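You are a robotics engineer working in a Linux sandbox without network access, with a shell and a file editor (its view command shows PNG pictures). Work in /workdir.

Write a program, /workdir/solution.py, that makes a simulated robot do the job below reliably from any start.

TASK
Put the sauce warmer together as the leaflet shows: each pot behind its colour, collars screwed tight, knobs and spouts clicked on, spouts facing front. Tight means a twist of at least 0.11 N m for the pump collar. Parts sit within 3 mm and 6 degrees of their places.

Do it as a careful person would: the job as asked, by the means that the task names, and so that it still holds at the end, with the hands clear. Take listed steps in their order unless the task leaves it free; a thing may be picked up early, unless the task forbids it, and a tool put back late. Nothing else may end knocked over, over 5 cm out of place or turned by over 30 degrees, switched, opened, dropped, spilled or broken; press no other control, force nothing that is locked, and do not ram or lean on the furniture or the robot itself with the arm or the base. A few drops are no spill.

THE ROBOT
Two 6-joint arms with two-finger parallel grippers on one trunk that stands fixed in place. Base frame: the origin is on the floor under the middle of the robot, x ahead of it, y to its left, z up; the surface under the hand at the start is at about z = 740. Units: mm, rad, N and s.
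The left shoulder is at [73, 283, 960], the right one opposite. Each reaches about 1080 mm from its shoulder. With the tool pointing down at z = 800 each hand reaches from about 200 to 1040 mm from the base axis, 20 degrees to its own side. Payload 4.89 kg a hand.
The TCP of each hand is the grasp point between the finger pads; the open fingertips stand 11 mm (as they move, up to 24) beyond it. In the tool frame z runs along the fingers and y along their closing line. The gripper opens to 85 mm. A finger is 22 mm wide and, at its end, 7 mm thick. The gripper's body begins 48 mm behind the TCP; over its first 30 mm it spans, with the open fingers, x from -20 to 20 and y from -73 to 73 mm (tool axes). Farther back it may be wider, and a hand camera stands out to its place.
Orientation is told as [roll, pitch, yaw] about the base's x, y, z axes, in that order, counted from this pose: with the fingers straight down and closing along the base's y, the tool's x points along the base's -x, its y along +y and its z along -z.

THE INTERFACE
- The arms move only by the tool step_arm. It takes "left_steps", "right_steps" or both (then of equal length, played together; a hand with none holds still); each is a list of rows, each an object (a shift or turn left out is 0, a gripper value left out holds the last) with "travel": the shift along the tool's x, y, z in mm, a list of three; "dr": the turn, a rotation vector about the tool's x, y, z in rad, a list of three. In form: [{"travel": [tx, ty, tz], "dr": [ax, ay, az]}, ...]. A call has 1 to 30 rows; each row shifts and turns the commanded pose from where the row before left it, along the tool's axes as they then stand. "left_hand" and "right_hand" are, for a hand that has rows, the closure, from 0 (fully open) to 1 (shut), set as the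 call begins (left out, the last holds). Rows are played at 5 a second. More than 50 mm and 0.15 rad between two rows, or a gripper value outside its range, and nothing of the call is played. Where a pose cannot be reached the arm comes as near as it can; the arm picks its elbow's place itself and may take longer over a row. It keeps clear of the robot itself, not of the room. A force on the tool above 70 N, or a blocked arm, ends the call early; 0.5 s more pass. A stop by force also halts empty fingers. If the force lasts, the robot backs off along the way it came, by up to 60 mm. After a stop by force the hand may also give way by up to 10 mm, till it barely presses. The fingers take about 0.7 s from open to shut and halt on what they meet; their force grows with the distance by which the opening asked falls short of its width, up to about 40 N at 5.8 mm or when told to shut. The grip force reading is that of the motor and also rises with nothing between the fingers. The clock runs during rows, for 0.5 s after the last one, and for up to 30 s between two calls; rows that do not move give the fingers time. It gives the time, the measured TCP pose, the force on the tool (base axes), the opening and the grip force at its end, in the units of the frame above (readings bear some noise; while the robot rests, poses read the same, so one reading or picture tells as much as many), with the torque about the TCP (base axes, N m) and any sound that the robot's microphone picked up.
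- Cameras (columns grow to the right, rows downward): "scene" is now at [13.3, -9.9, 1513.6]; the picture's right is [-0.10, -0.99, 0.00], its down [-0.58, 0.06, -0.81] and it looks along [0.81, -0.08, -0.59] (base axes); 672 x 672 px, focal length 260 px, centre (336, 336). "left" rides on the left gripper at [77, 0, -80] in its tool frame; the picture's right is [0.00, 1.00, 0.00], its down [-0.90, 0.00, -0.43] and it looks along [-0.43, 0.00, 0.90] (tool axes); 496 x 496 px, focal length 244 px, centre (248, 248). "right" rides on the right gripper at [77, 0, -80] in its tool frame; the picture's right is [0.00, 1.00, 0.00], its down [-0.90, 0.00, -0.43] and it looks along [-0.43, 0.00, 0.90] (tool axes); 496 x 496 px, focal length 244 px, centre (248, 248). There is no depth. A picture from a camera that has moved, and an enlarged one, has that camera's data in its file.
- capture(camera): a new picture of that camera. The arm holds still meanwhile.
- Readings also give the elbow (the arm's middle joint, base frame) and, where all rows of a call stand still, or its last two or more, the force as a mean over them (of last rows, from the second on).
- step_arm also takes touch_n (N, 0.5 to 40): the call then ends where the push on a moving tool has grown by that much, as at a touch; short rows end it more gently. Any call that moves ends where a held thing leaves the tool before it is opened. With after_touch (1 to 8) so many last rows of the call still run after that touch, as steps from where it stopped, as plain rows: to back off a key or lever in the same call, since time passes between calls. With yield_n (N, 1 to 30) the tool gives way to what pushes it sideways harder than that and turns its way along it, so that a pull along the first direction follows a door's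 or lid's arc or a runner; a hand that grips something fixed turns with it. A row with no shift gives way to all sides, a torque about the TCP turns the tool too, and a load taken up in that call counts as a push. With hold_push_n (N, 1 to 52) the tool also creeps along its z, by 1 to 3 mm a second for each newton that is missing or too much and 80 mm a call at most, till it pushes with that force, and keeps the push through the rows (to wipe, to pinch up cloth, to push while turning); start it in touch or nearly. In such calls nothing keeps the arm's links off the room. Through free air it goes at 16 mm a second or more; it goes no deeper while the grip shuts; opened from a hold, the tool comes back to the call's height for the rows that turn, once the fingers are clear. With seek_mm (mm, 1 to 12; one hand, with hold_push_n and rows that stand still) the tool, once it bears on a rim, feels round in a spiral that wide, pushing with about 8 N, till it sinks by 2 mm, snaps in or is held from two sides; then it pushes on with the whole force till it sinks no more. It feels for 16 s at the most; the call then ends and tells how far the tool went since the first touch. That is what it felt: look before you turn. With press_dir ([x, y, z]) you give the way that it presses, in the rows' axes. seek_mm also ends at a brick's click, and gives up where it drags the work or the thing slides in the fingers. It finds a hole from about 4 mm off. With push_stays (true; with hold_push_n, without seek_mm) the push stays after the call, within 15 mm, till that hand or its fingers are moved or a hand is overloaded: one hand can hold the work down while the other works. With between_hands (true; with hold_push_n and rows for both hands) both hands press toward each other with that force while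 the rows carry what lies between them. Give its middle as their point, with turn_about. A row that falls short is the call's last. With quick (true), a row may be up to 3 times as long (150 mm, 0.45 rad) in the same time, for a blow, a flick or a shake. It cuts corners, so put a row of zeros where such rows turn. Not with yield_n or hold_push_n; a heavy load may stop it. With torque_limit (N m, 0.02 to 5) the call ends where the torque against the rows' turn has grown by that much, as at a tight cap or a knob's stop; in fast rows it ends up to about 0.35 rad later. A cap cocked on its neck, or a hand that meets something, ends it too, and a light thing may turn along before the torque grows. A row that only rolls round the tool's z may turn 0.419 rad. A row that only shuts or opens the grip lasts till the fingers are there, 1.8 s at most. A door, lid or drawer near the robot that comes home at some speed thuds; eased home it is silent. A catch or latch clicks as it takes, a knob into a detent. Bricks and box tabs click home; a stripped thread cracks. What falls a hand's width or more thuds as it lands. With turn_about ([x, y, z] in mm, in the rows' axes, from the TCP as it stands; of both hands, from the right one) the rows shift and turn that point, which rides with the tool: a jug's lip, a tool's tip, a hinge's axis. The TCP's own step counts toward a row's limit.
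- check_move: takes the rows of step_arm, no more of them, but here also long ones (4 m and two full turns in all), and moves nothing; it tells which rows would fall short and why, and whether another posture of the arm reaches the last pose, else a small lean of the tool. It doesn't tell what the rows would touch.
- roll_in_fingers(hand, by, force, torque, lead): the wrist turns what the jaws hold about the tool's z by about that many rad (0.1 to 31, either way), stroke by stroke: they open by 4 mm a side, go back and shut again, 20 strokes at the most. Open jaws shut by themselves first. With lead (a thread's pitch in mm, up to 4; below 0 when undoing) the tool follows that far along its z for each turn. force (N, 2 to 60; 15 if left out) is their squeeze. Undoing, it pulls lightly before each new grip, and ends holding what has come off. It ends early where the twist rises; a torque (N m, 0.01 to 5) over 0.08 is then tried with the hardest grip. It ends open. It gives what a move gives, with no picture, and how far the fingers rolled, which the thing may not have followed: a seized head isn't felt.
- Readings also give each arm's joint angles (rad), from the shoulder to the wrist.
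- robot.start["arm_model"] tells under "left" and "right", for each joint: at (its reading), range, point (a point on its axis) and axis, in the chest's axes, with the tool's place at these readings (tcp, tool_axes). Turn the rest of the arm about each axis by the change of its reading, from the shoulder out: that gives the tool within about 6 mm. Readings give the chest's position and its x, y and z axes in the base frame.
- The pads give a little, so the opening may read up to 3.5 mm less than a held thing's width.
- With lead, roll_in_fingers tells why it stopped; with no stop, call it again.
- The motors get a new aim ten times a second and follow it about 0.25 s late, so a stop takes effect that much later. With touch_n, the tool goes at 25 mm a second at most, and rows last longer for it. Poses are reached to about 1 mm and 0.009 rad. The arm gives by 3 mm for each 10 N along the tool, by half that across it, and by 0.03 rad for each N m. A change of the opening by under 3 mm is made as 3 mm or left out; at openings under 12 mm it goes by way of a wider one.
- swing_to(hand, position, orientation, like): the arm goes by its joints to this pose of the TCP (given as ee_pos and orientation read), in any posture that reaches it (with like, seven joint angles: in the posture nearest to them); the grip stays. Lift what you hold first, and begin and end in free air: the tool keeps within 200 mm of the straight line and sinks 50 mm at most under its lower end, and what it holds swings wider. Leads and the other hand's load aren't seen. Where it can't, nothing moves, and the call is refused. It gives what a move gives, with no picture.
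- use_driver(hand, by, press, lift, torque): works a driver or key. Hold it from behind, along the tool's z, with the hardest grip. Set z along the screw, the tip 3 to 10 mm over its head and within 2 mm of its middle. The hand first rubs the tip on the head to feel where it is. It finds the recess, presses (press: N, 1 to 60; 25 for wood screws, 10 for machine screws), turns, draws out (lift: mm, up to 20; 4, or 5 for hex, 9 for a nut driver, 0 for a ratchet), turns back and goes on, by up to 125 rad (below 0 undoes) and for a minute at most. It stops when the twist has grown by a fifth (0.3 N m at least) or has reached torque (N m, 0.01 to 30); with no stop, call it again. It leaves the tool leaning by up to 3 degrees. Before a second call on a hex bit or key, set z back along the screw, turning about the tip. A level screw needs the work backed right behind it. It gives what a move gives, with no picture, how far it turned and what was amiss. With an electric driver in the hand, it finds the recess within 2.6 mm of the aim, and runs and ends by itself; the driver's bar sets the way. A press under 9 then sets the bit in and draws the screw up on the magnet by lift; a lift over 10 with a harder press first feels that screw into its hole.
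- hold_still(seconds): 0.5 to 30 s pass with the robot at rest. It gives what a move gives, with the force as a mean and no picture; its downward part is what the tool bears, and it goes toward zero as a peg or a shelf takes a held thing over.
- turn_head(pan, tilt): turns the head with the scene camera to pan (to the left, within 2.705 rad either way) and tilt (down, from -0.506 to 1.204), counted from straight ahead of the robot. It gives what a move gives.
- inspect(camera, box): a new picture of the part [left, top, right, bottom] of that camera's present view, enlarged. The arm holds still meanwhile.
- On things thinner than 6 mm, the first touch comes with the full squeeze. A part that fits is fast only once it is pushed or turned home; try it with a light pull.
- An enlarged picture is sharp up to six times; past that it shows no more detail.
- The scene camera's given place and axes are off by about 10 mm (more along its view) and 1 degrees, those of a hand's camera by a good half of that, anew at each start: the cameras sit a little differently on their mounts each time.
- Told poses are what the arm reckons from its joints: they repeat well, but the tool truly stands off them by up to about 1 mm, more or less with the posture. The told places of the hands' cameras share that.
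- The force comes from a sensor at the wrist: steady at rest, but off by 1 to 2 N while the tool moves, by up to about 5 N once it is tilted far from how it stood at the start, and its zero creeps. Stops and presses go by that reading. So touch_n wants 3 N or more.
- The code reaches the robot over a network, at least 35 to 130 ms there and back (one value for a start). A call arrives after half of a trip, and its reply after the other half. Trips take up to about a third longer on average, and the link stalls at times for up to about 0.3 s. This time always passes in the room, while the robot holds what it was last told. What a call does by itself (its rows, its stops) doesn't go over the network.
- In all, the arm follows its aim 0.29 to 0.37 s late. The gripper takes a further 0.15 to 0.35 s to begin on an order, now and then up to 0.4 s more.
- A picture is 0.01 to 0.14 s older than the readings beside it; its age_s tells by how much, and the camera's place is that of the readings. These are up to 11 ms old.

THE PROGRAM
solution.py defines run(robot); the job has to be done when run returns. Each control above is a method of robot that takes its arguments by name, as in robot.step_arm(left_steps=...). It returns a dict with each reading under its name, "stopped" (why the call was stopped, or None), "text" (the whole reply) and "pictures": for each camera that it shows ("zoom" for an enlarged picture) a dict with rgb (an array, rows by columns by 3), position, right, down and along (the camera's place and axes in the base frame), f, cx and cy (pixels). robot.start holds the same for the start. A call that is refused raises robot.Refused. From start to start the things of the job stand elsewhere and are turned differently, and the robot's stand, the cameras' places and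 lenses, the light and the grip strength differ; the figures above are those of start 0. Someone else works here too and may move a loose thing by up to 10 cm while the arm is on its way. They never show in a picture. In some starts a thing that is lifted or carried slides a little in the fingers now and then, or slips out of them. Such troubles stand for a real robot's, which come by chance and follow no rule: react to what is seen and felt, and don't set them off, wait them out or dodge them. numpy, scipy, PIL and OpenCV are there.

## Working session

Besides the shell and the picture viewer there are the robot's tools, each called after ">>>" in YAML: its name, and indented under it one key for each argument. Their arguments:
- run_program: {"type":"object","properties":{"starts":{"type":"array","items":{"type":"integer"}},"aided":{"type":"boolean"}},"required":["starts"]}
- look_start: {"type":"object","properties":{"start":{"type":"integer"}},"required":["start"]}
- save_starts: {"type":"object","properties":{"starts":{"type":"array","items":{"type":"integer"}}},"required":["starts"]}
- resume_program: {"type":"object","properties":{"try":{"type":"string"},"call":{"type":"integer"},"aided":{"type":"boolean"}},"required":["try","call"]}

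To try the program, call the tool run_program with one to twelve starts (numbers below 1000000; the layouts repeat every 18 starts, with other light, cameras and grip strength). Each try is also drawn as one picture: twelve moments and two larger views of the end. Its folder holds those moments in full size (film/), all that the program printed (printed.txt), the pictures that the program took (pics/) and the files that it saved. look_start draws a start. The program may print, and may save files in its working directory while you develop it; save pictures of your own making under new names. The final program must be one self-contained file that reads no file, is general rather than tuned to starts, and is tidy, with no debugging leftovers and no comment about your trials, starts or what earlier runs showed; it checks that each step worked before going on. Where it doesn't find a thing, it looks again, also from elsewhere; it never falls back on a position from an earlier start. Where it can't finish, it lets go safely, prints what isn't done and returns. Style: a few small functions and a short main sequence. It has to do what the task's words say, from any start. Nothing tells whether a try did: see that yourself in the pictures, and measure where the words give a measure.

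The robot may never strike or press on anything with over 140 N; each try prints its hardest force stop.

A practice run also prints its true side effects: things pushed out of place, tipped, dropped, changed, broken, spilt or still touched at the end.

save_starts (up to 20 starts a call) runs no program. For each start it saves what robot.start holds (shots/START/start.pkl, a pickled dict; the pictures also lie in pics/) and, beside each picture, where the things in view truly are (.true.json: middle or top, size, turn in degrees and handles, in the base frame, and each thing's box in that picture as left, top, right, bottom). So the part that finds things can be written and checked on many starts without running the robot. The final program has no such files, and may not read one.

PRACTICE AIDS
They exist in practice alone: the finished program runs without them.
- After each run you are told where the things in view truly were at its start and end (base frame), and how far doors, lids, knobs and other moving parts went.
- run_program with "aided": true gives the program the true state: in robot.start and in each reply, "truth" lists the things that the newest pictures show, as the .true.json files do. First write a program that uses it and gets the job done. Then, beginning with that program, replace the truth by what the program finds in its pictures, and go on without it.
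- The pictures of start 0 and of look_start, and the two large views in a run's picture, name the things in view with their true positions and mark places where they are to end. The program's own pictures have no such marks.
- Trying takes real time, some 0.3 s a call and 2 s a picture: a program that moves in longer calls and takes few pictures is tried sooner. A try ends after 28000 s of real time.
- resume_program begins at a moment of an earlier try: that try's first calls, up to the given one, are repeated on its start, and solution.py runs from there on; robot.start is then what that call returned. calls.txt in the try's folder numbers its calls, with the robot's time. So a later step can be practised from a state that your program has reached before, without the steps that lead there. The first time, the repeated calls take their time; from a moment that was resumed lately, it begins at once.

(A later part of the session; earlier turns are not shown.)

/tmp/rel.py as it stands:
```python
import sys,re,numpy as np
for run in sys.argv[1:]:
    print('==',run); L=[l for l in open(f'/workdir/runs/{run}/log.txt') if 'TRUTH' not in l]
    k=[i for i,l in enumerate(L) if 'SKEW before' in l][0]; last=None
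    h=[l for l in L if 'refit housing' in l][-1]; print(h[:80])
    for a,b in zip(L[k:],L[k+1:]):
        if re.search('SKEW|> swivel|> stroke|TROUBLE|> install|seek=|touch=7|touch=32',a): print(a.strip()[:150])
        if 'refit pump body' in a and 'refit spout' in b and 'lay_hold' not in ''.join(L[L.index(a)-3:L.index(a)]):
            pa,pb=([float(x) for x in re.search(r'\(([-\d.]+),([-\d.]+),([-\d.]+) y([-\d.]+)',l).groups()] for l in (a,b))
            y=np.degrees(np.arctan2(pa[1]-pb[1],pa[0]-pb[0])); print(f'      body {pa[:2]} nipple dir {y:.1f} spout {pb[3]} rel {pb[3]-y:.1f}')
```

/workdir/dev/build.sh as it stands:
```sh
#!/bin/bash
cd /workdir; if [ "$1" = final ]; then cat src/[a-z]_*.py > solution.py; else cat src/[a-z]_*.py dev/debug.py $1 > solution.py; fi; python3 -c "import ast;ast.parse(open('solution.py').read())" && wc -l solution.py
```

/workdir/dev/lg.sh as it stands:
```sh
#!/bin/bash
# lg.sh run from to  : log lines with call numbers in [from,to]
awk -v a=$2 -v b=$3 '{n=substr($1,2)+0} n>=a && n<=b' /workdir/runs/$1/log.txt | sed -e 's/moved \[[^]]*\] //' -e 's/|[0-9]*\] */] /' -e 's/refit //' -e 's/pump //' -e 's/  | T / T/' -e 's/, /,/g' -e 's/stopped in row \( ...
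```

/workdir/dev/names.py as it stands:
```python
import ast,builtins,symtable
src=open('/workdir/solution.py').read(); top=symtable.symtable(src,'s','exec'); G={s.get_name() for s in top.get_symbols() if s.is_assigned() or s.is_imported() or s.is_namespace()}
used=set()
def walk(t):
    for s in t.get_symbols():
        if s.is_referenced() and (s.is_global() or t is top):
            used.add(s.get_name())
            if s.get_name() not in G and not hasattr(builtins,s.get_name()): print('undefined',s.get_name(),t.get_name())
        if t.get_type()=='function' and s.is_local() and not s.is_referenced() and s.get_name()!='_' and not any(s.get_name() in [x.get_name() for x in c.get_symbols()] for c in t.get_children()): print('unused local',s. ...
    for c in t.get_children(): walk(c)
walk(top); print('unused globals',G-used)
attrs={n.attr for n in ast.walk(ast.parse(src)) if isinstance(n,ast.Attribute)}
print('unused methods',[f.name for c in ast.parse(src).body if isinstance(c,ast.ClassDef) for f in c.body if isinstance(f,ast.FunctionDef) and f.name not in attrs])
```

>>> run_program:
  starts: [54,55,56,57,58,59]

```text
start 54: the program ran to its end; ended at 1256 s after 609 calls; force stops 0; side effects: none; picture: runs/032_start54/film.png
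truly, at the start (base frame, mm): sauce warmer housing middle [811.0, 67.0, 780.0], turned -93.0 degrees; brown sauce pot middle [838.0, -174.0, 790.0], turned -8.0 degrees; pump body middle [955.0, 479.0, 801.0], turned -169.0 degrees; pump spring middle [782.0, 273.0, 775.0], turned 81.0 degrees; plunger middle [729.0, 293.0, 786.0], turned -93.0 degrees; orange sauce pot middle [895.0, 273.0, 790.0], turned -92.0 degrees; pump body middle [987.0, -325.0, 801.0], turned -73.0 degrees; pump spring middle [825.0, -324.0, 775.0], turned 171.0 degrees; plunger middle [732.0, -180.0, 786.0], turned -100.0 degrees; pump collar middle [692.0, 165.0, 748.0], turned -90.0 degrees; spout middle [706.0, 346.0, 785.0], turned -93.0 degrees; pump knob middle [628.0, 160.0, 753.0], turned -137.0 degrees; pump collar middle [644.0, 38.0, 748.0], turned -68.0 degrees; spout middle [698.0, -227.0, 785.0], turned -100.0 degrees; pump knob middle [695.0, -46.0, 753.0], turned -79.0 degrees; draining block middle [732.0, -180.0, 768.0], turned -100.0 degrees
truly, at the end (base frame, mm): sauce warmer housing middle [811.0, 67.0, 780.0], turned -93.0 degrees; brown sauce pot middle [816.0, 127.0, 802.0], turned 2.0 degrees; pump body middle [817.0, 127.0, 819.0], turned -93.0 degrees; pump spring middle [818.0, 128.0, 797.0], turned 87.0 degrees; plunger middle [817.0, 127.0, 874.0], turned -97.0 degrees; orange sauce pot middle [808.0, 6.0, 802.0], turned -109.0 degrees; pump body middle [808.0, 5.0, 819.0], turned -97.0 degrees; plunger middle [808.0, 5.0, 874.0], turned -94.0 degrees; pump collar middle [808.0, 5.0, 876.0], turned -80.0 degrees; spout middle [749.0, 9.0, 878.0], turned -92.0 degrees; pump knob middle [817.0, 127.0, 918.0], turned -124.0 degrees; pump collar middle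 [817.0, 127.0, 876.0], turned -57.0 degrees; spout middle [757.0, 131.0, 878.0], turned -93.0 degrees; pump knob middle [808.0, 5.0, 918.0], turned -83.0 degrees
Trouble with the left spout: the fingers do not hold the spout.

start 55: the program ran to its end; ended at 1010 s after 528 calls; force stops 0; side effects: none; picture: runs/032_start55/film.png
truly, at the start (base frame, mm): sauce warmer housing middle [867.0, 182.0, 780.0], turned -103.0 degrees; brown sauce pot middle [858.0, -41.0, 790.0], turned -93.0 degrees; pump body middle [778.0, 619.0, 801.0], turned 167.0 degrees; pump spring middle [724.0, 163.0, 775.0], turned 110.0 degrees; plunger middle [757.0, 430.0, 786.0], turned -84.0 degrees; orange sauce pot middle [870.0, 441.0, 790.0], turned -73.0 degrees; pump body middle [867.0, -175.0, 801.0], turned -1.0 degrees; pump spring middle [637.0, 127.0, 775.0], turned 64.0 degrees; plunger middle [736.0, -99.0, 786.0], turned -84.0 degrees; pump collar middle [673.0, 278.0, 748.0], turned 54.0 degrees; spout middle [726.0, 479.0, 785.0], turned -84.0 degrees; pump knob middle [649.0, 365.0, 753.0], turned -113.0 degrees; pump collar middle [641.0, 192.0, 748.0], turned -123.0 degrees; spout middle [716.0, -154.0, 785.0], turned -84.0 degrees; pump knob middle [641.0, -6.0, 753.0], turned -20.0 degrees; draining block middle [736.0, -99.0, 768.0], turned -84.0 degrees
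truly, at the end (base frame, mm): sauce warmer housing middle [867.0, 182.0, 780.0], turned -103.0 degrees; brown sauce pot middle [881.0, 239.0, 802.0], turned -88.0 degrees; pump body middle [882.0, 239.0, 819.0], turned -103.0 degrees; pump spring middle [881.0, 239.0, 797.0], turned 126.0 degrees; plunger middle [882.0, 239.0, 874.0], turned -103.0 degrees; orange sauce pot middle [854.0, 122.0, 802.0], turned -110.0 degrees; pump body middle [854.0, 121.0, 819.0], turned -104.0 degrees; pump spring middle [854.0, 121.0, 797.0], turned 78.0 degrees; plunger middle [854.0, 121.0, 874.0], turned -75.0 degrees; pump collar middle [854.0, 121.0, 876.0], turned 39.0 degrees; spout middle [824.0, 253.0, 878.0], turned -104.0 degrees; pump knob middle [882.0, 239.0, 918.0], turned -126.0 degrees; pump collar middle [882.0, 239.0, 876.0], turned -121.0 degrees; spout middle [796.0, 135.0, 878.0], turned -105.0 degrees; pump knob middle [854.0, 121.0, 918.0], turned -17.0 degrees

start 56: the program ran to its end; ended at 1092 s after 553 calls; force stops 0; side effects: none; picture: runs/032_start56/film.png
truly, at the start (base frame, mm): sauce warmer housing middle [808.0, 70.0, 780.0], turned -89.0 degrees; brown sauce pot middle [894.0, -138.0, 790.0], turned -91.0 degrees; pump body middle [890.0, 508.0, 801.0], turned 148.0 degrees; pump spring middle [696.0, 259.0, 775.0], turned 17.0 degrees; plunger middle [775.0, 321.0, 786.0], turned -72.0 degrees; orange sauce pot middle [900.0, 326.0, 790.0], turned -98.0 degrees; pump body middle [968.0, -256.0, 801.0], turned 172.0 degrees; pump spring middle [612.0, -82.0, 775.0], turned -117.0 degrees; plunger middle [746.0, -159.0, 786.0], turned -97.0 degrees; pump collar middle [701.0, 74.0, 748.0], turned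 -93.0 degrees; spout middle [735.0, 363.0, 785.0], turned -72.0 degrees; pump knob middle [633.0, 205.0, 753.0], turned 11.0 degrees; pump collar middle [648.0, 4.0, 748.0], turned -100.0 degrees; spout middle [715.0, -208.0, 785.0], turned -97.0 degrees; pump knob middle [671.0, -63.0, 753.0], turned -119.0 degrees; draining block middle [775.0, 321.0, 768.0], turned -72.0 degrees
truly, at the end (base frame, mm): sauce warmer housing middle [808.0, 70.0, 780.0], turned -89.0 degrees; brown sauce pot middle [808.0, 129.0, 802.0], turned -109.0 degrees; pump body middle [808.0, 129.0, 819.0], turned -90.0 degrees; pump spring middle [808.0, 128.0, 797.0], turned 45.0 degrees; plunger middle [808.0, 129.0, 874.0], turned -89.0 degrees; orange sauce pot middle [809.0, 11.0, 802.0], turned -123.0 degrees; pump body middle [809.0, 12.0, 819.0], turned -87.0 degrees; plunger middle [809.0, 11.0, 874.0], turned -86.0 degrees; pump collar middle [809.0, 12.0, 876.0], turned -120.0 degrees; spout middle [748.0, 129.0, 878.0], turned -90.0 degrees; pump knob middle [808.0, 129.0, 918.0], turned 13.0 degrees; pump collar middle [808.0, 129.0, 876.0], turned -100.0 degrees; spout middle [750.0, 10.0, 878.0], turned -90.0 degrees; pump knob middle [809.0, 11.0, 918.0], turned -119.0 degrees

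start 57: the program ran to its end; ended at 1080 s after 558 calls; force stops 0; side effects: none; picture: runs/032_start57/film.png
truly, at the start (base frame, mm): sauce warmer housing middle [861.0, 172.0, 780.0], turned -79.0 degrees; brown sauce pot middle [877.0, -53.0, 790.0], turned 67.0 degrees; pump body middle [907.0, 559.0, 801.0], turned 152.0 degrees; pump spring middle [617.0, 431.0, 775.0], turned -72.0 degrees; plunger middle [794.0, 466.0, 786.0], turned -88.0 degrees; orange sauce pot middle [902.0, 378.0, 790.0], turned -93.0 degrees; pump body middle [746.0, -262.0, 801.0], turned -121.0 degrees; pump spring middle [681.0, -150.0, 775.0], turned 23.0 degrees; plunger middle [756.0, -61.0, 786.0], turned -97.0 degrees; pump collar middle [654.0, 201.0, 748.0], turned -117.0 degrees; spout middle [766.0, 517.0, 785.0], turned -88.0 degrees; pump knob middle [636.0, 262.0, 753.0], turned -80.0 degrees; pump collar middle [633.0, 78.0, 748.0], turned 24.0 degrees; spout middle [724.0, -109.0, 785.0], turned -97.0 degrees; pump knob middle [655.0, 5.0, 753.0], turned -60.0 degrees; draining block middle [794.0, 466.0, 768.0], turned -88.0 degrees
truly, at the end (base frame, mm): sauce warmer housing middle [862.0, 172.0, 780.0], turned -79.0 degrees; brown sauce pot middle [850.0, 230.0, 802.0], turned 82.0 degrees; pump body middle [851.0, 229.0, 819.0], turned -79.0 degrees; pump spring middle [873.0, 117.0, 797.0], turned -111.0 degrees; plunger middle [851.0, 229.0, 874.0], turned -110.0 degrees; orange sauce pot middle [873.0, 115.0, 802.0], turned -52.0 degrees; pump body middle [873.0, 115.0, 819.0], turned -78.0 degrees; plunger middle [873.0, 116.0, 874.0], turned -79.0 degrees; pump collar middle [851.0, 229.0, 876.0], turned -107.0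 degrees; spout middle [792.0, 218.0, 878.0], turned -80.0 degrees; pump knob middle [851.0, 229.0, 918.0], turned -83.0 degrees; pump collar middle [873.0, 115.0, 876.0], turned 36.0 degrees; spout middle [815.0, 102.0, 878.0], turned -75.0 degrees; pump knob middle [873.0, 116.0, 918.0], turned -49.0 degrees
Trouble with the right pump body: the pump body is not where it was.

start 58: the program ran to its end; ended at 1072 s after 523 calls; force stops 0; side effects: none; picture: runs/032_start58/film.png
truly, at the start (base frame, mm): sauce warmer housing middle [804.0, 62.0, 780.0], turned -87.0 degrees; brown sauce pot middle [882.0, -134.0, 790.0], turned -82.0 degrees; pump body middle [844.0, 465.0, 801.0], turned -55.0 degrees; pump spring middle [936.0, 145.0, 775.0], turned -168.0 degrees; plunger middle [731.0, 310.0, 786.0], turned -83.0 degrees; orange sauce pot middle [892.0, 264.0, 790.0], turned -110.0 degrees; pump body middle [886.0, -303.0, 801.0], turned 85.0 degrees; pump spring middle [909.0, -412.0, 775.0], turned 102.0 degrees; plunger middle [783.0, -252.0, 786.0], turned -89.0 degrees; pump collar middle [671.0, 149.0, 748.0], turned -85.0 degrees; spout middle [699.0, 359.0, 785.0], turned -83.0 degrees; pump knob middle [645.0, 211.0, 753.0], turned -74.0 degrees; pump collar middle [658.0, -59.0, 748.0], turned -85.0 degrees; spout middle [758.0, -305.0, 785.0], turned -89.0 degrees; pump knob middle [632.0, 16.0, 753.0], turned 143.0 degrees; draining block middle [783.0, -252.0, 768.0], turned -89.0 degrees
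truly, at the end (base frame, mm): sauce warmer housing middle [804.0, 62.0, 780.0], turned -87.0 degrees; brown sauce pot middle [802.0, 121.0, 802.0], turned -82.0 degrees; pump body middle [803.0, 122.0, 819.0], turned -87.0 degrees; pump spring middle [804.0, 122.0, 797.0], turned -147.0 degrees; plunger middle [803.0, 122.0, 874.0], turned -87.0 degrees; orange sauce pot middle [809.0, 2.0, 802.0], turned -145.0 degrees; pump body middle [810.0, 1.0, 819.0], turned -88.0 degrees; plunger middle [810.0, 1.0, 874.0], turned -89.0 degrees; pump collar middle [810.0, 1.0, 876.0], turned -84.0 degrees; spout middle [743.0, 119.0, 878.0], turned -88.0 degrees; pump knob middle [810.0, 1.0, 918.0], turned -90.0 degrees; pump collar middle [803.0, 122.0, 876.0], turned -83.0 degrees; spout middle [750.0, -2.0, 878.0], turned -87.0 degrees; pump knob middle [803.0, 122.0, 918.0], turned 147.0 degrees

start 59: the program ran to its end; ended at 1144 s after 602 calls; force stops 0; side effects: none; picture: runs/032_start59/film.png
truly, at the start (base frame, mm): sauce warmer housing middle [822.0, 74.0, 780.0], turned -84.0 degrees; brown sauce pot middle [834.0, -163.0, 790.0], turned -82.0 degrees; pump body middle [930.0, 479.0, 801.0], turned 6.0 degrees; pump spring middle [640.0, 46.0, 775.0], turned -142.0 degrees; plunger middle [775.0, 388.0, 786.0], turned -88.0 degrees; orange sauce pot middle [884.0, 344.0, 790.0], turned -80.0 degrees; pump body middle [979.0, -290.0, 801.0], turned -53.0 degrees; pump spring middle [780.0, -274.0, 775.0], turned -154.0 degrees; plunger middle [726.0, -201.0, 786.0], turned -93.0 degrees; pump collar middle [673.0, 102.0, 748.0], turned -100.0 degrees; spout middle [747.0, 439.0, 785.0], turned -88.0 degrees; pump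 knob middle [627.0, 213.0, 753.0], turned -99.0 degrees; pump collar middle [698.0, 18.0, 748.0], turned -79.0 degrees; spout middle [697.0, -251.0, 785.0], turned -93.0 degrees; pump knob middle [692.0, -80.0, 753.0], turned -95.0 degrees; draining block middle [726.0, -201.0, 768.0], turned -93.0 degrees
truly, at the end (base frame, mm): sauce warmer housing middle [822.0, 74.0, 780.0], turned -84.0 degrees; brown sauce pot middle [816.0, 133.0, 802.0], turned -64.0 degrees; pump body middle [829.0, 12.0, 819.0], turned -84.0 degrees; pump spring middle [817.0, 131.0, 797.0], turned -90.0 degrees; plunger middle [817.0, 132.0, 874.0], turned -113.0 degrees; orange sauce pot middle [829.0, 13.0, 802.0], turned -161.0 degrees; pump body middle [816.0, 132.0, 819.0], turned -84.0 degrees; plunger middle [830.0, 12.0, 874.0], turned -69.0 degrees; pump collar middle [829.0, 12.0, 876.0], turned -93.0 degrees; spout middle [757.0, 125.0, 878.0], turned -84.0 degrees; pump knob middle [830.0, 12.0, 918.0], turned -107.0 degrees; pump collar middle [816.0, 132.0, 876.0], turned -88.0 degrees; spout middle [769.0, 6.0, 878.0], turned -85.0 degrees; pump knob middle [817.0, 132.0, 918.0], turned -83.0 degrees
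Trouble with the left knob: the knob is not where it was.
```

```bash
cd /workdir; sort -k2 -n dev/mem.txt | tail -2; sort -k3 -n dev/mem.txt | tail -1; python3 /tmp/rel.py 032_start5{4,5,6,7,8,9} | cut -c1-140 | grep -v "touch=32.*snap"
```

```text
17:03:31 2037 398.604
17:04:01 2045 398.604
17:05:31 1993 398.604
== 032_start54
[416|856]   refit housing 121 (812.1,66.8,739.7 y-3.3 l0.2) moved [0.21 0.1  0.0
[392|818]   SKEW before
[392|818] > stroke collar by -0.13
[402|834] > install spout left
[411|849] !!! TROUBLE the fingers do not hold the spout
[435|871] > install spout left
[476|1013]    . l 7 touch=7 [773.7, 134.7, 911.8] F [-0.8, -0.7, -0.1] M 0.03 w 8.8
      body [817.2, 126.7] nipple dir -10.3 spout -10.2 rel 0.1
[482|1023] > stroke collar by 0.12
      body [817.4, 126.7] nipple dir -3.5 spout -3.5 rel 0.0
[492|1039] > install spout right
[513|1082]   SKEW spout
[513|1082] > swivel by 0.22
      body [810.2, 8.3] nipple dir -1.7 spout 7.8 rel 9.5
[523|1097] > swivel by -0.24
      body [808.7, 4.8] nipple dir -8.9 spout -4.5 rel 4.4
[533|1113] > stroke collar by 0.05
      body [808.7, 4.4] nipple dir -6.8 spout -2.0 rel 4.8
[544|1137] > install knob left
      body [817.1, 126.7] nipple dir -3.5 spout -3.6 rel -0.1
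[565|1169] > install knob right
[586|1208]   SKEW after knob
[586|1208] > stroke collar by -0.10
      body [808.6, 4.2] nipple dir -12.6 spout -8.0 rel 4.6
[597|1234] > stroke collar by 0.11
      body [808.6, 4.2] nipple dir -6.8 spout -2.0 rel 4.8
== 032_start55
[70|125]   refit housing 29 (867.2,180.3,740.1 y-13.2 l0.1) moved [-0.26 -0.62  
[361|736]   SKEW before
[361|736] > stroke collar by -0.13
[371|753] > install spout left
[387|778]    . l 7 touch=7 [850.3, 249.5, 909.5] F [0.0, 0.3, -0.2] M 0.02 w 8.7
      body [883.3, 238.4] nipple dir -20.3 spout -20.8 rel -0.5
[393|788] > stroke collar by 0.13
      body [882.8, 238.0] nipple dir -13.1 spout -13.8 rel -0.7
[403|804] > install spout right
[419|830]    . l 7 touch=7 [816.4, 131.2, 912.6] F [0.3, 0.2, 0.1] M 0.02 w 8.7
[424|840]   SKEW spout
[424|840] > swivel by 0.22
      body [855.2, 124.0] nipple dir -8.4 spout -1.1 rel 7.3
[434|855] > swivel by -0.20
      body [854.2, 120.0] nipple dir -17.7 spout -10.6 rel 7.1
[444|871] > swivel by -0.19
      body [854.5, 119.9] nipple dir -18.6 spout -20.3 rel -1.7
[454|886] > stroke collar by 0.09
      body [853.8, 120.1] nipple dir -13.5 spout -15.1 rel -1.6
[464|903] > install knob left
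      body [882.9, 238.5] nipple dir -13.0 spout -13.7 rel -0.7
[486|939] > install knob right
[506|972]   SKEW after knob
[506|972] > stroke collar by 0.10
      body [854.6, 119.8] nipple dir -8.0 spout -9.6 rel -1.6
[516|988] > stroke collar by -0.10
      body [854.3, 120.2] nipple dir -13.2 spout -14.9 rel -1.7
== 032_start56
[71|129]   refit housing 29 (807.8,69.7,740.0 y0.6 l0.2) moved [ 0.26  0.02 -0.1
[404|833]   SKEW before
[404|833] > stroke collar by -0.13
[414|849] > install spout left
      body [807.9, 128.6] nipple dir -6.5 spout -6.9 rel -0.4
[436|882] > stroke collar by 0.12
      body [807.4, 128.5] nipple dir 0.2 spout -0.3 rel -0.5
[446|898] > install spout right
[463|928]    . r 7 touch=7 [776.1, 8.8, 911.4] F [0.4, -0.4, -0.8] M 0.0 w 8.7
[467|935]   SKEW spout
[467|935] > swivel by -0.22
      body [809.3, 8.3] nipple dir -1.8 spout -10.4 rel -8.6
[478|960] > swivel by 0.22
      body [808.9, 11.9] nipple dir 4.4 spout 1.3 rel -3.1
[488|975] > install knob left
      body [807.4, 128.7] nipple dir 0.0 spout -0.4 rel -0.4
[509|1007] > install knob right
[530|1046]   SKEW after knob
[530|1046] > stroke collar by 0.10
      body [809.1, 12.1] nipple dir 10.1 spout 6.9 rel -3.2
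[541|1070] > stroke collar by -0.12
      body [808.8, 11.6] nipple dir 3.1 spout 0.0 rel -3.1
== 032_start57
[115|230]   refit housing 44 (861.0,172.4,740.2 y11.1 l0.1) moved [ 0.27  0.08 -
[411|823]   SKEW before
[411|823] > stroke collar by 0.13
[421|840] > install spout left
      body [850.8, 229.3] nipple dir 18.2 spout 18.6 rel 0.4
[443|875] > stroke collar by -0.15
      body [850.8, 229.6] nipple dir 10.3 spout 10.3 rel 0.0
[453|891] > install spout right
[473|925]   SKEW spout
[473|925] > swivel by 0.22
      body [873.0, 115.5] nipple dir 20.0 spout 24.3 rel 4.3
[485|960] > stroke collar by -0.17
      body [872.6, 115.4] nipple dir 10.7 spout 15.0 rel 4.3
[495|977] > install knob left
      body [850.7, 229.4] nipple dir 10.2 spout 10.2 rel 0.0
[516|1010] > install knob right
[536|1042]   SKEW after knob
[536|1042] > stroke collar by 0.10
      body [872.8, 115.5] nipple dir 16.5 spout 20.6 rel 4.1
[546|1058] > stroke collar by -0.11
      body [872.6, 115.4] nipple dir 10.7 spout 14.6 rel 3.9
== 032_start58
[74|140]   refit housing 30 (805.0,62.1,739.6 y2.8 l0.1) moved [ 0.97 -0.02 -0.7
[374|797]   SKEW before
[374|797] > stroke collar by -0.13
[384|814] > install spout left
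      body [803.1, 120.6] nipple dir -3.9 spout -4.0 rel -0.1
[405|847] > stroke collar by 0.10
      body [802.9, 121.2] nipple dir 2.5 spout 2.2 rel -0.3
[415|863] > install spout right
[432|894]    . r 7 touch=7 [775.8, -0.1, 910.8] F [0.3, 0.2, -0.7] M 0.0 w 8.8
[436|902]   SKEW spout
[436|902] > swivel by 0.22
      body [809.7, 2.6] nipple dir 6.4 spout 14.1 rel 7.7
[446|917] > swivel by -0.21
      body [808.9, 0.3] nipple dir 2.2 spout 3.2 rel 1.0
[456|933] > install knob left
      body [803.4, 121.4] nipple dir 2.5 spout 2.1 rel -0.4
[479|975] > install knob right
[499|1014]   SKEW after knob
[499|1014] > stroke collar by 0.10
      body [809.9, 0.8] nipple dir 7.3 spout 8.4 rel 1.1
[510|1040] > stroke collar by -0.10
      body [809.5, 0.9] nipple dir 2.2 spout 3.3 rel 1.1
== 032_start59
[522|1016]   refit housing 159 (821.6,72.9,740.0 y6.3 l0.1) moved [ 0.2  -0.09  
[407|819]   SKEW before
[407|819] > stroke collar by 0.13
[417|835] > install spout left
[433|861]    . l 7 touch=7 [783.2, 124.5, 910.1] F [-0.4, -0.8, 0.0] M 0.03 w 8.8
      body [816.9, 131.1] nipple dir 13.6 spout 14.2 rel 0.6
[440|872] > stroke collar by -0.14
      body [816.7, 131.2] nipple dir 5.9 spout 6.0 rel 0.1
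[450|888] > install spout right
[471|926]   SKEW spout
[471|926] > swivel by 0.22
      body [828.9, 15.6] nipple dir 12.2 spout 18.8 rel 6.6
[481|942] > swivel by -0.18
      body [829.3, 11.3] nipple dir 3.7 spout 10.2 rel 6.5
[491|957] > swivel by -0.18
      body [829.4, 11.4] nipple dir 2.2 spout -0.1 rel -2.3
[502|983] > stroke collar by 0.07
      body [828.9, 11.6] nipple dir 6.5 spout 4.5 rel -2.0
[512|999] > install knob left
[517|1006] !!! TROUBLE the knob is not where it was
[539|1030] > install knob left
      body [817.0, 131.4] nipple dir 5.9 spout 6.1 rel 0.2
[561|1076] > install knob right
[580|1106]   SKEW after knob
[580|1106] > stroke collar by 0.10
      body [829.3, 11.8] nipple dir 12.3 spout 10.3 rel -2.0
[590|1122] > stroke collar by -0.10
      body [829.4, 11.1] nipple dir 6.0 spout 4.3 rel -1.7
```

View /workdir/runs/032_start57/film.png

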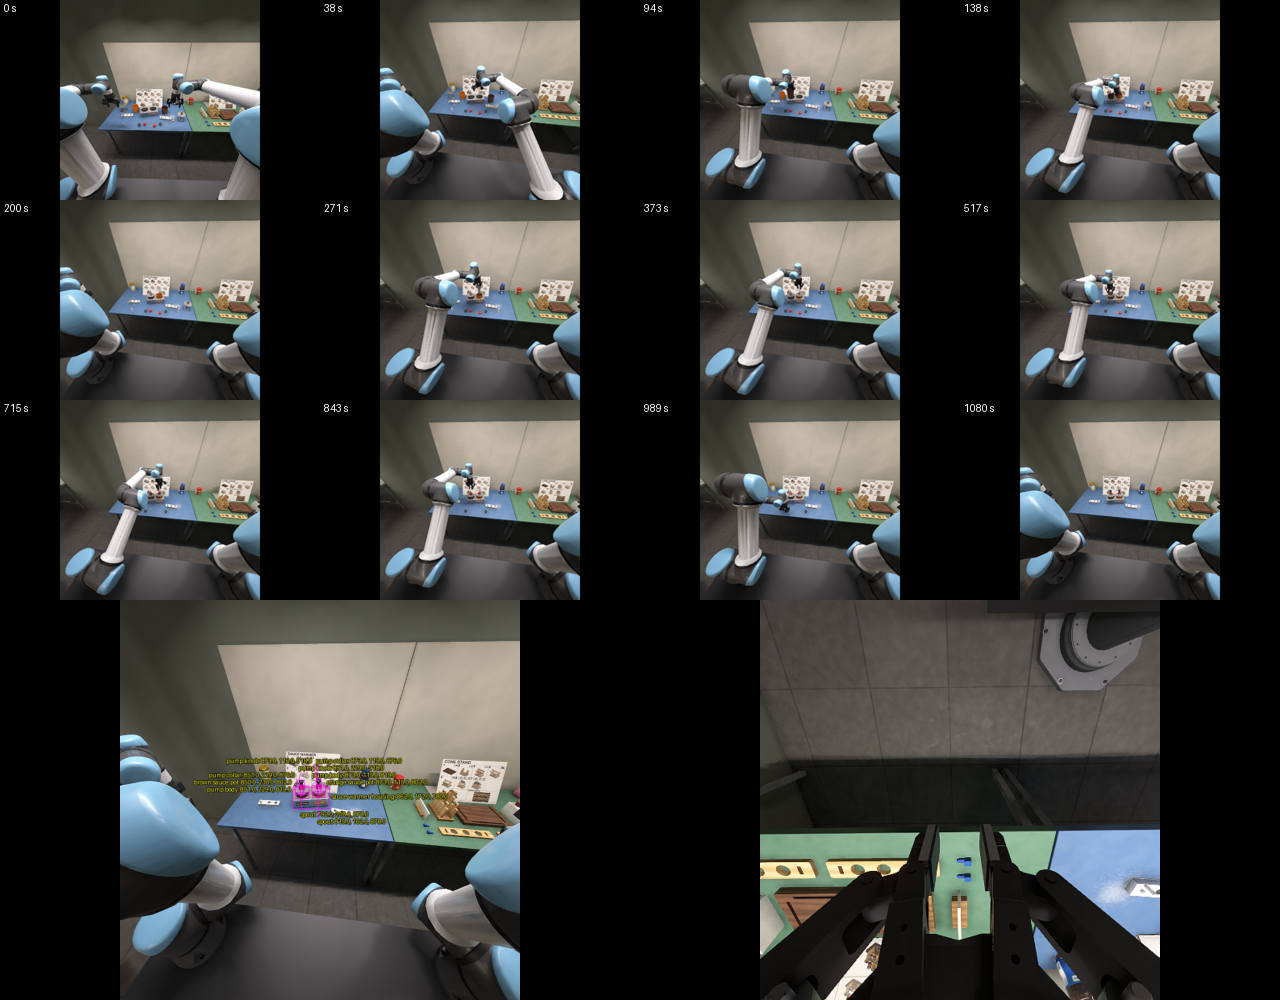

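```bash
cd /workdir; cp -r src dev/src_032; dev/build.sh final; python3 dev/names.py | grep -v "^unused local"; awk 'length>120' solution.py | wc -l; grep -n -i "debug\|DBG\|truth\|open(\|pickle\|trial\|earlier run\|start [0-9]" solution.py; grep -n "print(" solution.py; md5sum solution.py
```

```text
1614 solution.py
unused globals {'run'}
unused methods []
0
1597:            print(f"Trouble with {name}: {trouble}.")
1608:        print(trouble)
2ad02c64fed1035f0517ad3c5a3881d4  solution.py
```

>>> run_program:
  starts: [114,115,116,117,118,119]

```text
start 114: the program ran to its end; ended at 1377 s after 658 calls; force stops 0; side effects: none; picture: runs/033_start114/film.png
truly, at the start (base frame, mm): sauce warmer housing middle [864.0, -17.0, 780.0], turned -85.0 degrees; brown sauce pot middle [842.0, -227.0, 790.0], turned -93.0 degrees; pump body middle [940.0, 358.0, 801.0], turned 127.0 degrees; pump spring middle [651.0, 147.0, 775.0], turned -103.0 degrees; plunger middle [765.0, 273.0, 786.0], turned -92.0 degrees; orange sauce pot middle [878.0, 201.0, 790.0], turned -113.0 degrees; pump body middle [932.0, -358.0, 801.0], turned 86.0 degrees; pump spring middle [755.0, 108.0, 775.0], turned 106.0 degrees; plunger middle [749.0, -245.0, 786.0], turned -88.0 degrees; pump collar middle [675.0, 51.0, 748.0], turned 106.0 degrees; spout middle [741.0, 326.0, 785.0], turned -92.0 degrees; pump knob middle [674.0, 201.0, 753.0], turned -115.0 degrees; pump collar middle [724.0, -36.0, 748.0], turned 23.0 degrees; spout middle [725.0, -298.0, 785.0], turned -88.0 degrees; pump knob middle [682.0, -133.0, 753.0], turned -115.0 degrees; draining block middle [765.0, 273.0, 768.0], turned -92.0 degrees
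truly, at the end (base frame, mm): sauce warmer housing middle [864.0, -17.0, 780.0], turned -85.0 degrees; brown sauce pot middle [860.0, 43.0, 802.0], turned -105.0 degrees; pump body middle [861.0, 42.0, 819.0], turned -84.0 degrees; pump spring middle [872.0, -78.0, 797.0], turned -122.0 degrees; plunger middle [861.0, 43.0, 874.0], turned -113.0 degrees; orange sauce pot middle [871.0, -76.0, 802.0], turned -139.0 degrees; pump body middle [872.0, -77.0, 819.0], turned -85.0 degrees; pump spring middle [861.0, 42.0, 797.0], turned 104.0 degrees; plunger middle [871.0, -77.0, 874.0], turned -70.0 degrees; pump collar middle [861.0, 42.0, 876.0], turned 112.0 degrees; spout middle [801.0, 36.0, 878.0], turned -84.0 degrees; pump knob middle [871.0, -77.0, 918.0], turned -149.0 degrees; pump collar middle [872.0, -77.0, 876.0], turned 8.0 degrees; spout middle [812.0, -82.0, 878.0], turned -85.0 degrees; pump knob middle [861.0, 43.0, 918.0], turned -93.0 degrees

start 115: the program ran to its end; ended at 970 s after 477 calls; force stops 0; side effects: none; picture: runs/033_start115/film.png
truly, at the start (base frame, mm): sauce warmer housing middle [819.0, 52.0, 780.0], turned -92.0 degrees; brown sauce pot middle [934.0, -207.0, 790.0], turned -94.0 degrees; pump body middle [677.0, 450.0, 801.0], turned 178.0 degrees; pump spring middle [663.0, 325.0, 775.0], turned -98.0 degrees; plunger middle [778.0, 310.0, 786.0], turned -82.0 degrees; orange sauce pot middle [903.0, 293.0, 790.0], turned -91.0 degrees; pump body middle [879.0, -402.0, 801.0], turned -124.0 degrees; pump spring middle [870.0, -125.0, 775.0], turned -68.0 degrees; plunger middle [777.0, -240.0, 786.0], turned -78.0 degrees; pump collar middle [683.0, 183.0, 748.0], turned 124.0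 degrees; spout middle [746.0, 358.0, 785.0], turned -82.0 degrees; pump knob middle [690.0, 274.0, 753.0], turned -69.0 degrees; pump collar middle [692.0, 27.0, 748.0], turned -18.0 degrees; spout middle [762.0, -296.0, 785.0], turned -78.0 degrees; pump knob middle [670.0, -141.0, 753.0], turned 179.0 degrees; draining block middle [777.0, -240.0, 768.0], turned -78.0 degrees
truly, at the end (base frame, mm): sauce warmer housing middle [819.0, 52.0, 780.0], turned -92.0 degrees; brown sauce pot middle [821.0, 113.0, 802.0], turned -82.0 degrees; pump body middle [820.0, 113.0, 819.0], turned -92.0 degrees; pump spring middle [820.0, 113.0, 797.0], turned -80.0 degrees; plunger middle [820.0, 113.0, 874.0], turned -92.0 degrees; orange sauce pot middle [818.0, -8.0, 802.0], turned -109.0 degrees; pump body middle [819.0, -8.0, 819.0], turned -93.0 degrees; pump spring middle [819.0, -8.0, 797.0], turned -65.0 degrees; plunger middle [819.0, -8.0, 874.0], turned -62.0 degrees; pump collar middle [820.0, 113.0, 876.0], turned 122.0 degrees; spout middle [760.0, 115.0, 878.0], turned -92.0 degrees; pump knob middle [820.0, 113.0, 918.0], turned -72.0 degrees; pump collar middle [819.0, -8.0, 876.0], turned -20.0 degrees; spout middle [759.0, -5.0, 878.0], turned -93.0 degrees; pump knob middle [819.0, -8.0, 918.0], turned 176.0 degrees

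start 116: the program ran to its end; ended at 938 s after 476 calls; force stops 0; side effects: none; picture: runs/033_start116/film.png
truly, at the start (base frame, mm): sauce warmer housing middle [814.0, 127.0, 780.0], turned -87.0 degrees; brown sauce pot middle [862.0, -122.0, 790.0], turned -92.0 degrees; pump body middle [920.0, 474.0, 801.0], turned -9.0 degrees; pump spring middle [925.0, 179.0, 775.0], turned 7.0 degrees; plunger middle [785.0, 354.0, 786.0], turned -98.0 degrees; orange sauce pot middle [891.0, 344.0, 790.0], turned -99.0 degrees; pump body middle [793.0, -277.0, 801.0], turned -179.0 degrees; pump spring middle [709.0, 0.0, 775.0], turned 72.0 degrees; plunger middle [698.0, -127.0, 786.0], turned -108.0 degrees; pump collar middle [661.0, 190.0, 748.0], turned -110.0 degrees; spout middle [766.0, 409.0, 785.0], turned -98.0 degrees; pump knob middle [718.0, 304.0, 753.0], turned 90.0 degrees; pump collar middle [694.0, 82.0, 748.0], turned -100.0 degrees; spout middle [658.0, -169.0, 785.0], turned -108.0 degrees; pump knob middle [630.0, 80.0, 753.0], turned 60.0 degrees; draining block middle [785.0, 354.0, 768.0], turned -98.0 degrees
truly, at the end (base frame, mm): sauce warmer housing middle [814.0, 127.0, 780.0], turned -87.0 degrees; brown sauce pot middle [812.0, 187.0, 802.0], turned -70.0 degrees; pump body middle [813.0, 187.0, 819.0], turned -86.0 degrees; pump spring middle [821.0, 68.0, 797.0], turned 41.0 degrees; plunger middle [820.0, 67.0, 874.0], turned -116.0 degrees; orange sauce pot middle [819.0, 67.0, 802.0], turned -109.0 degrees; pump body middle [820.0, 67.0, 819.0], turned -86.0 degrees; pump spring middle [812.0, 187.0, 797.0], turned 54.0 degrees; pump collar middle [820.0, 67.0, 876.0], turned -105.0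 degrees; spout middle [761.0, 63.0, 878.0], turned -86.0 degrees; pump knob middle [812.0, 187.0, 918.0], turned 92.0 degrees; pump collar middle [813.0, 187.0, 876.0], turned -110.0 degrees; spout middle [753.0, 183.0, 878.0], turned -86.0 degrees; pump knob middle [820.0, 67.0, 918.0], turned 65.0 degrees

start 117: the program ran to its end; ended at 1357 s after 668 calls; force stops 0; side effects: none; picture: runs/033_start117/film.png
truly, at the start (base frame, mm): sauce warmer housing middle [876.0, 48.0, 780.0], turned -76.0 degrees; brown sauce pot middle [916.0, -160.0, 790.0], turned -93.0 degrees; pump body middle [946.0, 426.0, 801.0], turned 91.0 degrees; pump spring middle [698.0, 53.0, 775.0], turned 171.0 degrees; plunger middle [840.0, 304.0, 786.0], turned -87.0 degrees; orange sauce pot middle [978.0, 291.0, 790.0], turned -84.0 degrees; pump body middle [993.0, -316.0, 801.0], turned 87.0 degrees; pump spring middle [735.0, -409.0, 775.0], turned 117.0 degrees; plunger middle [770.0, -242.0, 786.0], turned -89.0 degrees; pump collar middle [705.0, 124.0, 748.0], turned -180.0 degrees; spout middle [812.0, 354.0, 785.0], turned -87.0 degrees; pump knob middle [684.0, 189.0, 753.0], turned -134.0 degrees; pump collar middle [702.0, -53.0, 748.0], turned -72.0 degrees; spout middle [745.0, -294.0, 785.0], turned -89.0 degrees; pump knob middle [694.0, -139.0, 753.0], turned -95.0 degrees; draining block middle [840.0, 304.0, 768.0], turned -87.0 degrees
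truly, at the end (base frame, mm): sauce warmer housing middle [876.0, 48.0, 780.0], turned -76.0 degrees; brown sauce pot middle [863.0, 106.0, 802.0], turned -81.0 degrees; pump body middle [864.0, 106.0, 819.0], turned -76.0 degrees; pump spring middle [865.0, 106.0, 797.0], turned 178.0 degrees; plunger middle [865.0, 106.0, 874.0], turned -76.0 degrees; orange sauce pot middle [892.0, -10.0, 802.0], turned -95.0 degrees; pump body middle [893.0, -10.0, 819.0], turned -77.0 degrees; plunger middle [894.0, -10.0, 874.0], turned -61.0 degrees; pump collar middle [864.0, 106.0, 876.0], turned -165.0 degrees; spout middle [806.0, 91.0, 878.0], turned -76.0 degrees; pump knob middle [864.0, 106.0, 918.0], turned -136.0 degrees; pump collar middle [893.0, -10.0, 876.0], turned -73.0 degrees; spout middle [835.0, -24.0, 878.0], turned -77.0 degrees; pump knob middle [894.0, -10.0, 918.0], turned -80.0 degrees

start 118: the program ran to its end; ended at 2191 s after 829 calls; force stops 0; side effects: warmer pump on the floor; picture: runs/033_start118/film.png
truly, at the start (base frame, mm): sauce warmer housing middle [875.0, 20.0, 780.0], turned -92.0 degrees; brown sauce pot middle [907.0, -197.0, 790.0], turned -93.0 degrees; pump body middle [889.0, 481.0, 801.0], turned -76.0 degrees; pump spring middle [1053.0, 303.0, 775.0], turned -63.0 degrees; plunger middle [794.0, 326.0, 786.0], turned -80.0 degrees; orange sauce pot middle [907.0, 276.0, 790.0], turned -87.0 degrees; pump body middle [977.0, -421.0, 801.0], turned 4.0 degrees; pump spring middle [954.0, -295.0, 775.0], turned 34.0 degrees; plunger middle [777.0, -234.0, 786.0], turned -75.0 degrees; pump collar middle [720.0, 83.0, 748.0], turned -68.0 degrees; spout middle [759.0, 372.0, 785.0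], turned -80.0 degrees; pump knob middle [686.0, 214.0, 753.0], turned 2.0 degrees; pump collar middle [736.0, -16.0, 748.0], turned -122.0 degrees; spout middle [765.0, -291.0, 785.0], turned -75.0 degrees; pump knob middle [676.0, -85.0, 753.0], turned -98.0 degrees; draining block middle [777.0, -234.0, 768.0], turned -75.0 degrees
truly, at the end (base frame, mm): sauce warmer housing middle [875.0, 20.0, 780.0], turned -92.0 degrees; brown sauce pot middle [877.0, 78.0, 802.0], turned -96.0 degrees; pump body middle [829.0, 1009.0, 58.0], turned 89.0 degrees; pump spring middle [1053.0, 303.0, 775.0], turned -63.0 degrees; plunger middle [792.0, 320.0, 786.0], turned -79.0 degrees; orange sauce pot middle [873.0, -40.0, 802.0], turned -102.0 degrees; pump body middle [876.0, 78.0, 819.0], turned -92.0 degrees; pump spring middle [954.0, -295.0, 775.0], turned 34.0 degrees; plunger middle [777.0, -234.0, 786.0], turned -75.0 degrees; pump collar middle [720.0, 83.0, 748.0], turned -68.0 degrees; spout middle [757.0, 367.0, 785.0], turned -83.0 degrees; pump knob middle [686.0, 214.0, 753.0], turned 2.0 degrees; pump collar middle [736.0, -16.0, 748.0], turned -122.0 degrees; spout middle [765.0, -291.0, 785.0], turned -75.0 degrees; pump knob middle [676.0, -85.0, 753.0], turned -98.0 degrees
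Trouble with the left pump body: the fingers do not hold the pump body.
Trouble with the right pump body: a pump body is nowhere to be seen.
Trouble with the right pump body: a pump body is nowhere to be seen.
Trouble with the right pump body: a pump body is nowhere to be seen.
Trouble with the right pump body: a pump body is nowhere to be seen.
Trouble with the right pump body: a pump body is nowhere to be seen.
Trouble with the right pump body: a pump body is nowhere to be seen.
Trouble with the right pump body: a pump body is nowhere to be seen.
Trouble with the right pump body: a pump body is nowhere to be seen.
Not done: the right pump body and all that follows.

start 119: the program ran to its end; ended at 913 s after 470 calls; force stops 0; side effects: none; picture: runs/033_start119/film.png
truly, at the start (base frame, mm): sauce warmer housing middle [836.0, 102.0, 780.0], turned -79.0 degrees; brown sauce pot middle [890.0, -130.0, 790.0], turned 21.0 degrees; pump body middle [912.0, 467.0, 801.0], turned 59.0 degrees; pump spring middle [613.0, 305.0, 775.0], turned 83.0 degrees; plunger middle [782.0, 392.0, 786.0], turned -99.0 degrees; orange sauce pot middle [901.0, 330.0, 790.0], turned -95.0 degrees; pump body middle [947.0, -282.0, 801.0], turned -129.0 degrees; pump spring middle [801.0, -210.0, 775.0], turned 48.0 degrees; plunger middle [743.0, -137.0, 786.0], turned -91.0 degrees; pump collar middle [699.0, 226.0, 748.0], turned -65.0 degrees; spout middle [765.0, 447.0, 785.0], turned -99.0 degrees; pump knob middle [617.0, 139.0, 753.0], turned -82.0 degrees; pump collar middle [649.0, 15.0, 748.0], turned 163.0 degrees; spout middle [717.0, -188.0, 785.0], turned -91.0 degrees; pump knob middle [655.0, -73.0, 753.0], turned -98.0 degrees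; draining block middle [782.0, 392.0, 768.0], turned -99.0 degrees
truly, at the end (base frame, mm): sauce warmer housing middle [836.0, 102.0, 780.0], turned -79.0 degrees; brown sauce pot middle [823.0, 160.0, 802.0], turned 33.0 degrees; pump body middle [823.0, 161.0, 819.0], turned -79.0 degrees; pump spring middle [823.0, 161.0, 797.0], turned 109.0 degrees; plunger middle [823.0, 161.0, 874.0], turned -110.0 degrees; orange sauce pot middle [848.0, 42.0, 802.0], turned -154.0 degrees; pump body middle [848.0, 43.0, 819.0], turned -79.0 degrees; plunger middle [848.0, 43.0, 874.0], turned -80.0 degrees; pump collar middle [848.0, 43.0, 876.0], turned -70.0 degrees; spout middle [764.0, 149.0, 878.0], turned -79.0 degrees; pump knob middle [822.0, 161.0, 918.0], turned -72.0 degrees; pump collar middle [823.0, 161.0, 876.0], turned 175.0 degrees; spout middle [789.0, 32.0, 878.0], turned -79.0 degrees; pump knob middle [848.0, 43.0, 918.0], turned -88.0 degrees
```

```bash
cd /workdir; md5sum solution.py; ls runs/033_start118 runs/033_start118/film; ls runs/033_start118/pics | wc -l; sed -n 100,175p runs/033_start118/calls.txt | tr '\n' ';'; echo; dev/lg.sh 030_start46 109 124 200 | grep -v TRUTH
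```

```text
2ad02c64fed1035f0517ad3c5a3881d4  solution.py
runs/033_start118:
calls.txt
film
film.png
pics
printed.txt
solution.py

runs/033_start118/film:
00_0s.png
01_56s.png
02_118s.png
03_196s.png
04_303s.png
05_490s.png
06_690s.png
07_1035s.png
08_1232s.png
09_1542s.png
10_1802s.png
11_2191s.png
890
100 211.4 s step_arm;101 212.9 s step_arm;102 214.2 s step_arm;103 215.7 s step_arm;104 217.4 s step_arm;105 222.0 s step_arm;106 222.1 s inspect;107 222.2 s inspect;108 222.4 s inspect;109 222.5 s inspect;110 222.8 s inspect;111 223.0 s inspect;112 223.2 s inspect;113 223.4 s inspect;114 223.7 s inspect;115 223.8 s inspect;116 224.1 s inspect;117 224.3 s inspect;118 224.6 s inspect;119 224.7 s inspect;120 225.0 s inspect;121 225.1 s inspect;122 225.2 s inspect;123 225.3 s inspect;124 225.4 s inspect;125 225.5 s inspect;126 225.7 s inspect;127 225.8 s inspect;128 234.0 s step_arm;129 234.1 s inspect;130 237.4 s step_arm;131 237.5 s inspect;132 240.9 s step_arm;133 240.9 s inspect;134 254.6 s step_arm;135 254.7 s inspect;136 258.0 s step_arm;137 258.1 s inspect;138 261.5 s step_arm;139 261.6 s inspect;140 282.0 s step_arm;141 282.1 s inspect;142 285.2 s step_arm;143 285.3 s inspect;144 288.5 s step_arm;145 288.5 s inspect;146 303.0 s step_arm;147 303.1 s inspect;148 306.5 s step_arm;149 306.6 s inspect;150 309.9 s step_arm;151 310.0 s inspect;152 328.8 s step_arm;153 328.9 s inspect;154 332.3 s step_arm;155 332.4 s inspect;156 335.7 s step_arm;157 335.8 s inspect;158 353.8 s step_arm;159 353.9 s inspect;160 357.0 s step_arm;161 357.3 s inspect;162 363.2 s step_arm;163 368.6 s step_arm;164 368.7 s inspect;165 374.7 s step_arm;166 379.6 s step_arm;167 379.7 s inspect;168 385.3 s step_arm;169 390.2 s step_arm;170 390.3 s inspect;171 395.0 s step_arm;172 395.1 s inspect;173 401.0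 s step_arm;174 405.3 s step_arm;175 405.4 s inspect;
[109] pot 39 (871.4,-39.2,752.0 y-17.5 l0.1) q1.00 
[109] > install body left
[109] > see_nipple 
[110] . l 19 [892.9,479.0,946.4] F [-0.1,-0.2,-0.2] M 0.0 w 28.1 
[111] body 40 (887.0,480.1,740.0 y1.0 l0.2) q0.86 
[111] orient (887.0,480.1,740.0 y15.0 l0.2) turned 14 support 29 of 35
[111] body 41 (887.0,480.1,740.0 y14.3 l0.2) q0.91 
[111] > pick_up left cost 0.3 tilt 0.25 world 0.25 w28 at [  0.  -0. 104.] yaw -0.01 spin 0.0 (887.0,480.1,740.0 y14.3 l0.2)
[112] . l 1 hand=0.51 [893.0,478.8,946.5] F [0.0,-0.3,-0.7] M -0.01 w 42.2 
[113] . l 8 [881.6,480.7,961.9] F [0.9,0.0,0.3] M -0.03 w 42.2 
[114] body 42 (887.2,479.9,740.0 y14.3 l0.2) q0.89 
[115] . l 4 [881.5,480.1,900.9] F [0.4,0.1,0.4] M -0.01 w 42.2 
[116] body 43 (887.2,480.4,740.1 y14.1 l0.2) q0.85 
[117] . l 2 [881.5,480.8,900.8] F [0.4,0.4,0.5] M -0.02 w 42.2 
[118] . l 13 touch=4 [881.6,480.9,866.8] F [0.2,0.2,1.1] M -0.02 w 42.2 
[119] . l 1 hand=1.0 [881.9,481.0,866.9] F [0.2,-1.0,0.1] M 0.0 w 26.6 
[120] . l 4 [881.7,481.2,897.1] F [0.6,0.3,0.0] M -0.05 w 0.0 row4 the held thing left the tool
[120] !!! TROUBLE the fingers do not hold the body
[120] > back_off 
[121] . l 1 hand=0.81 [881.6,481.3,897.3] F [0.4,0.2,-0.1] M -0.05 w 15.9 
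[122] . l 5 [881.6,481.2,937.2] F [0.3,-0.1,0.0] M -0.04 w 15.9 
[123] . l 19 [380.4,599.8,1054.0] F [0.8,-0.3,-0.1] M -0.01 w 15.9 
[124] > review 
```

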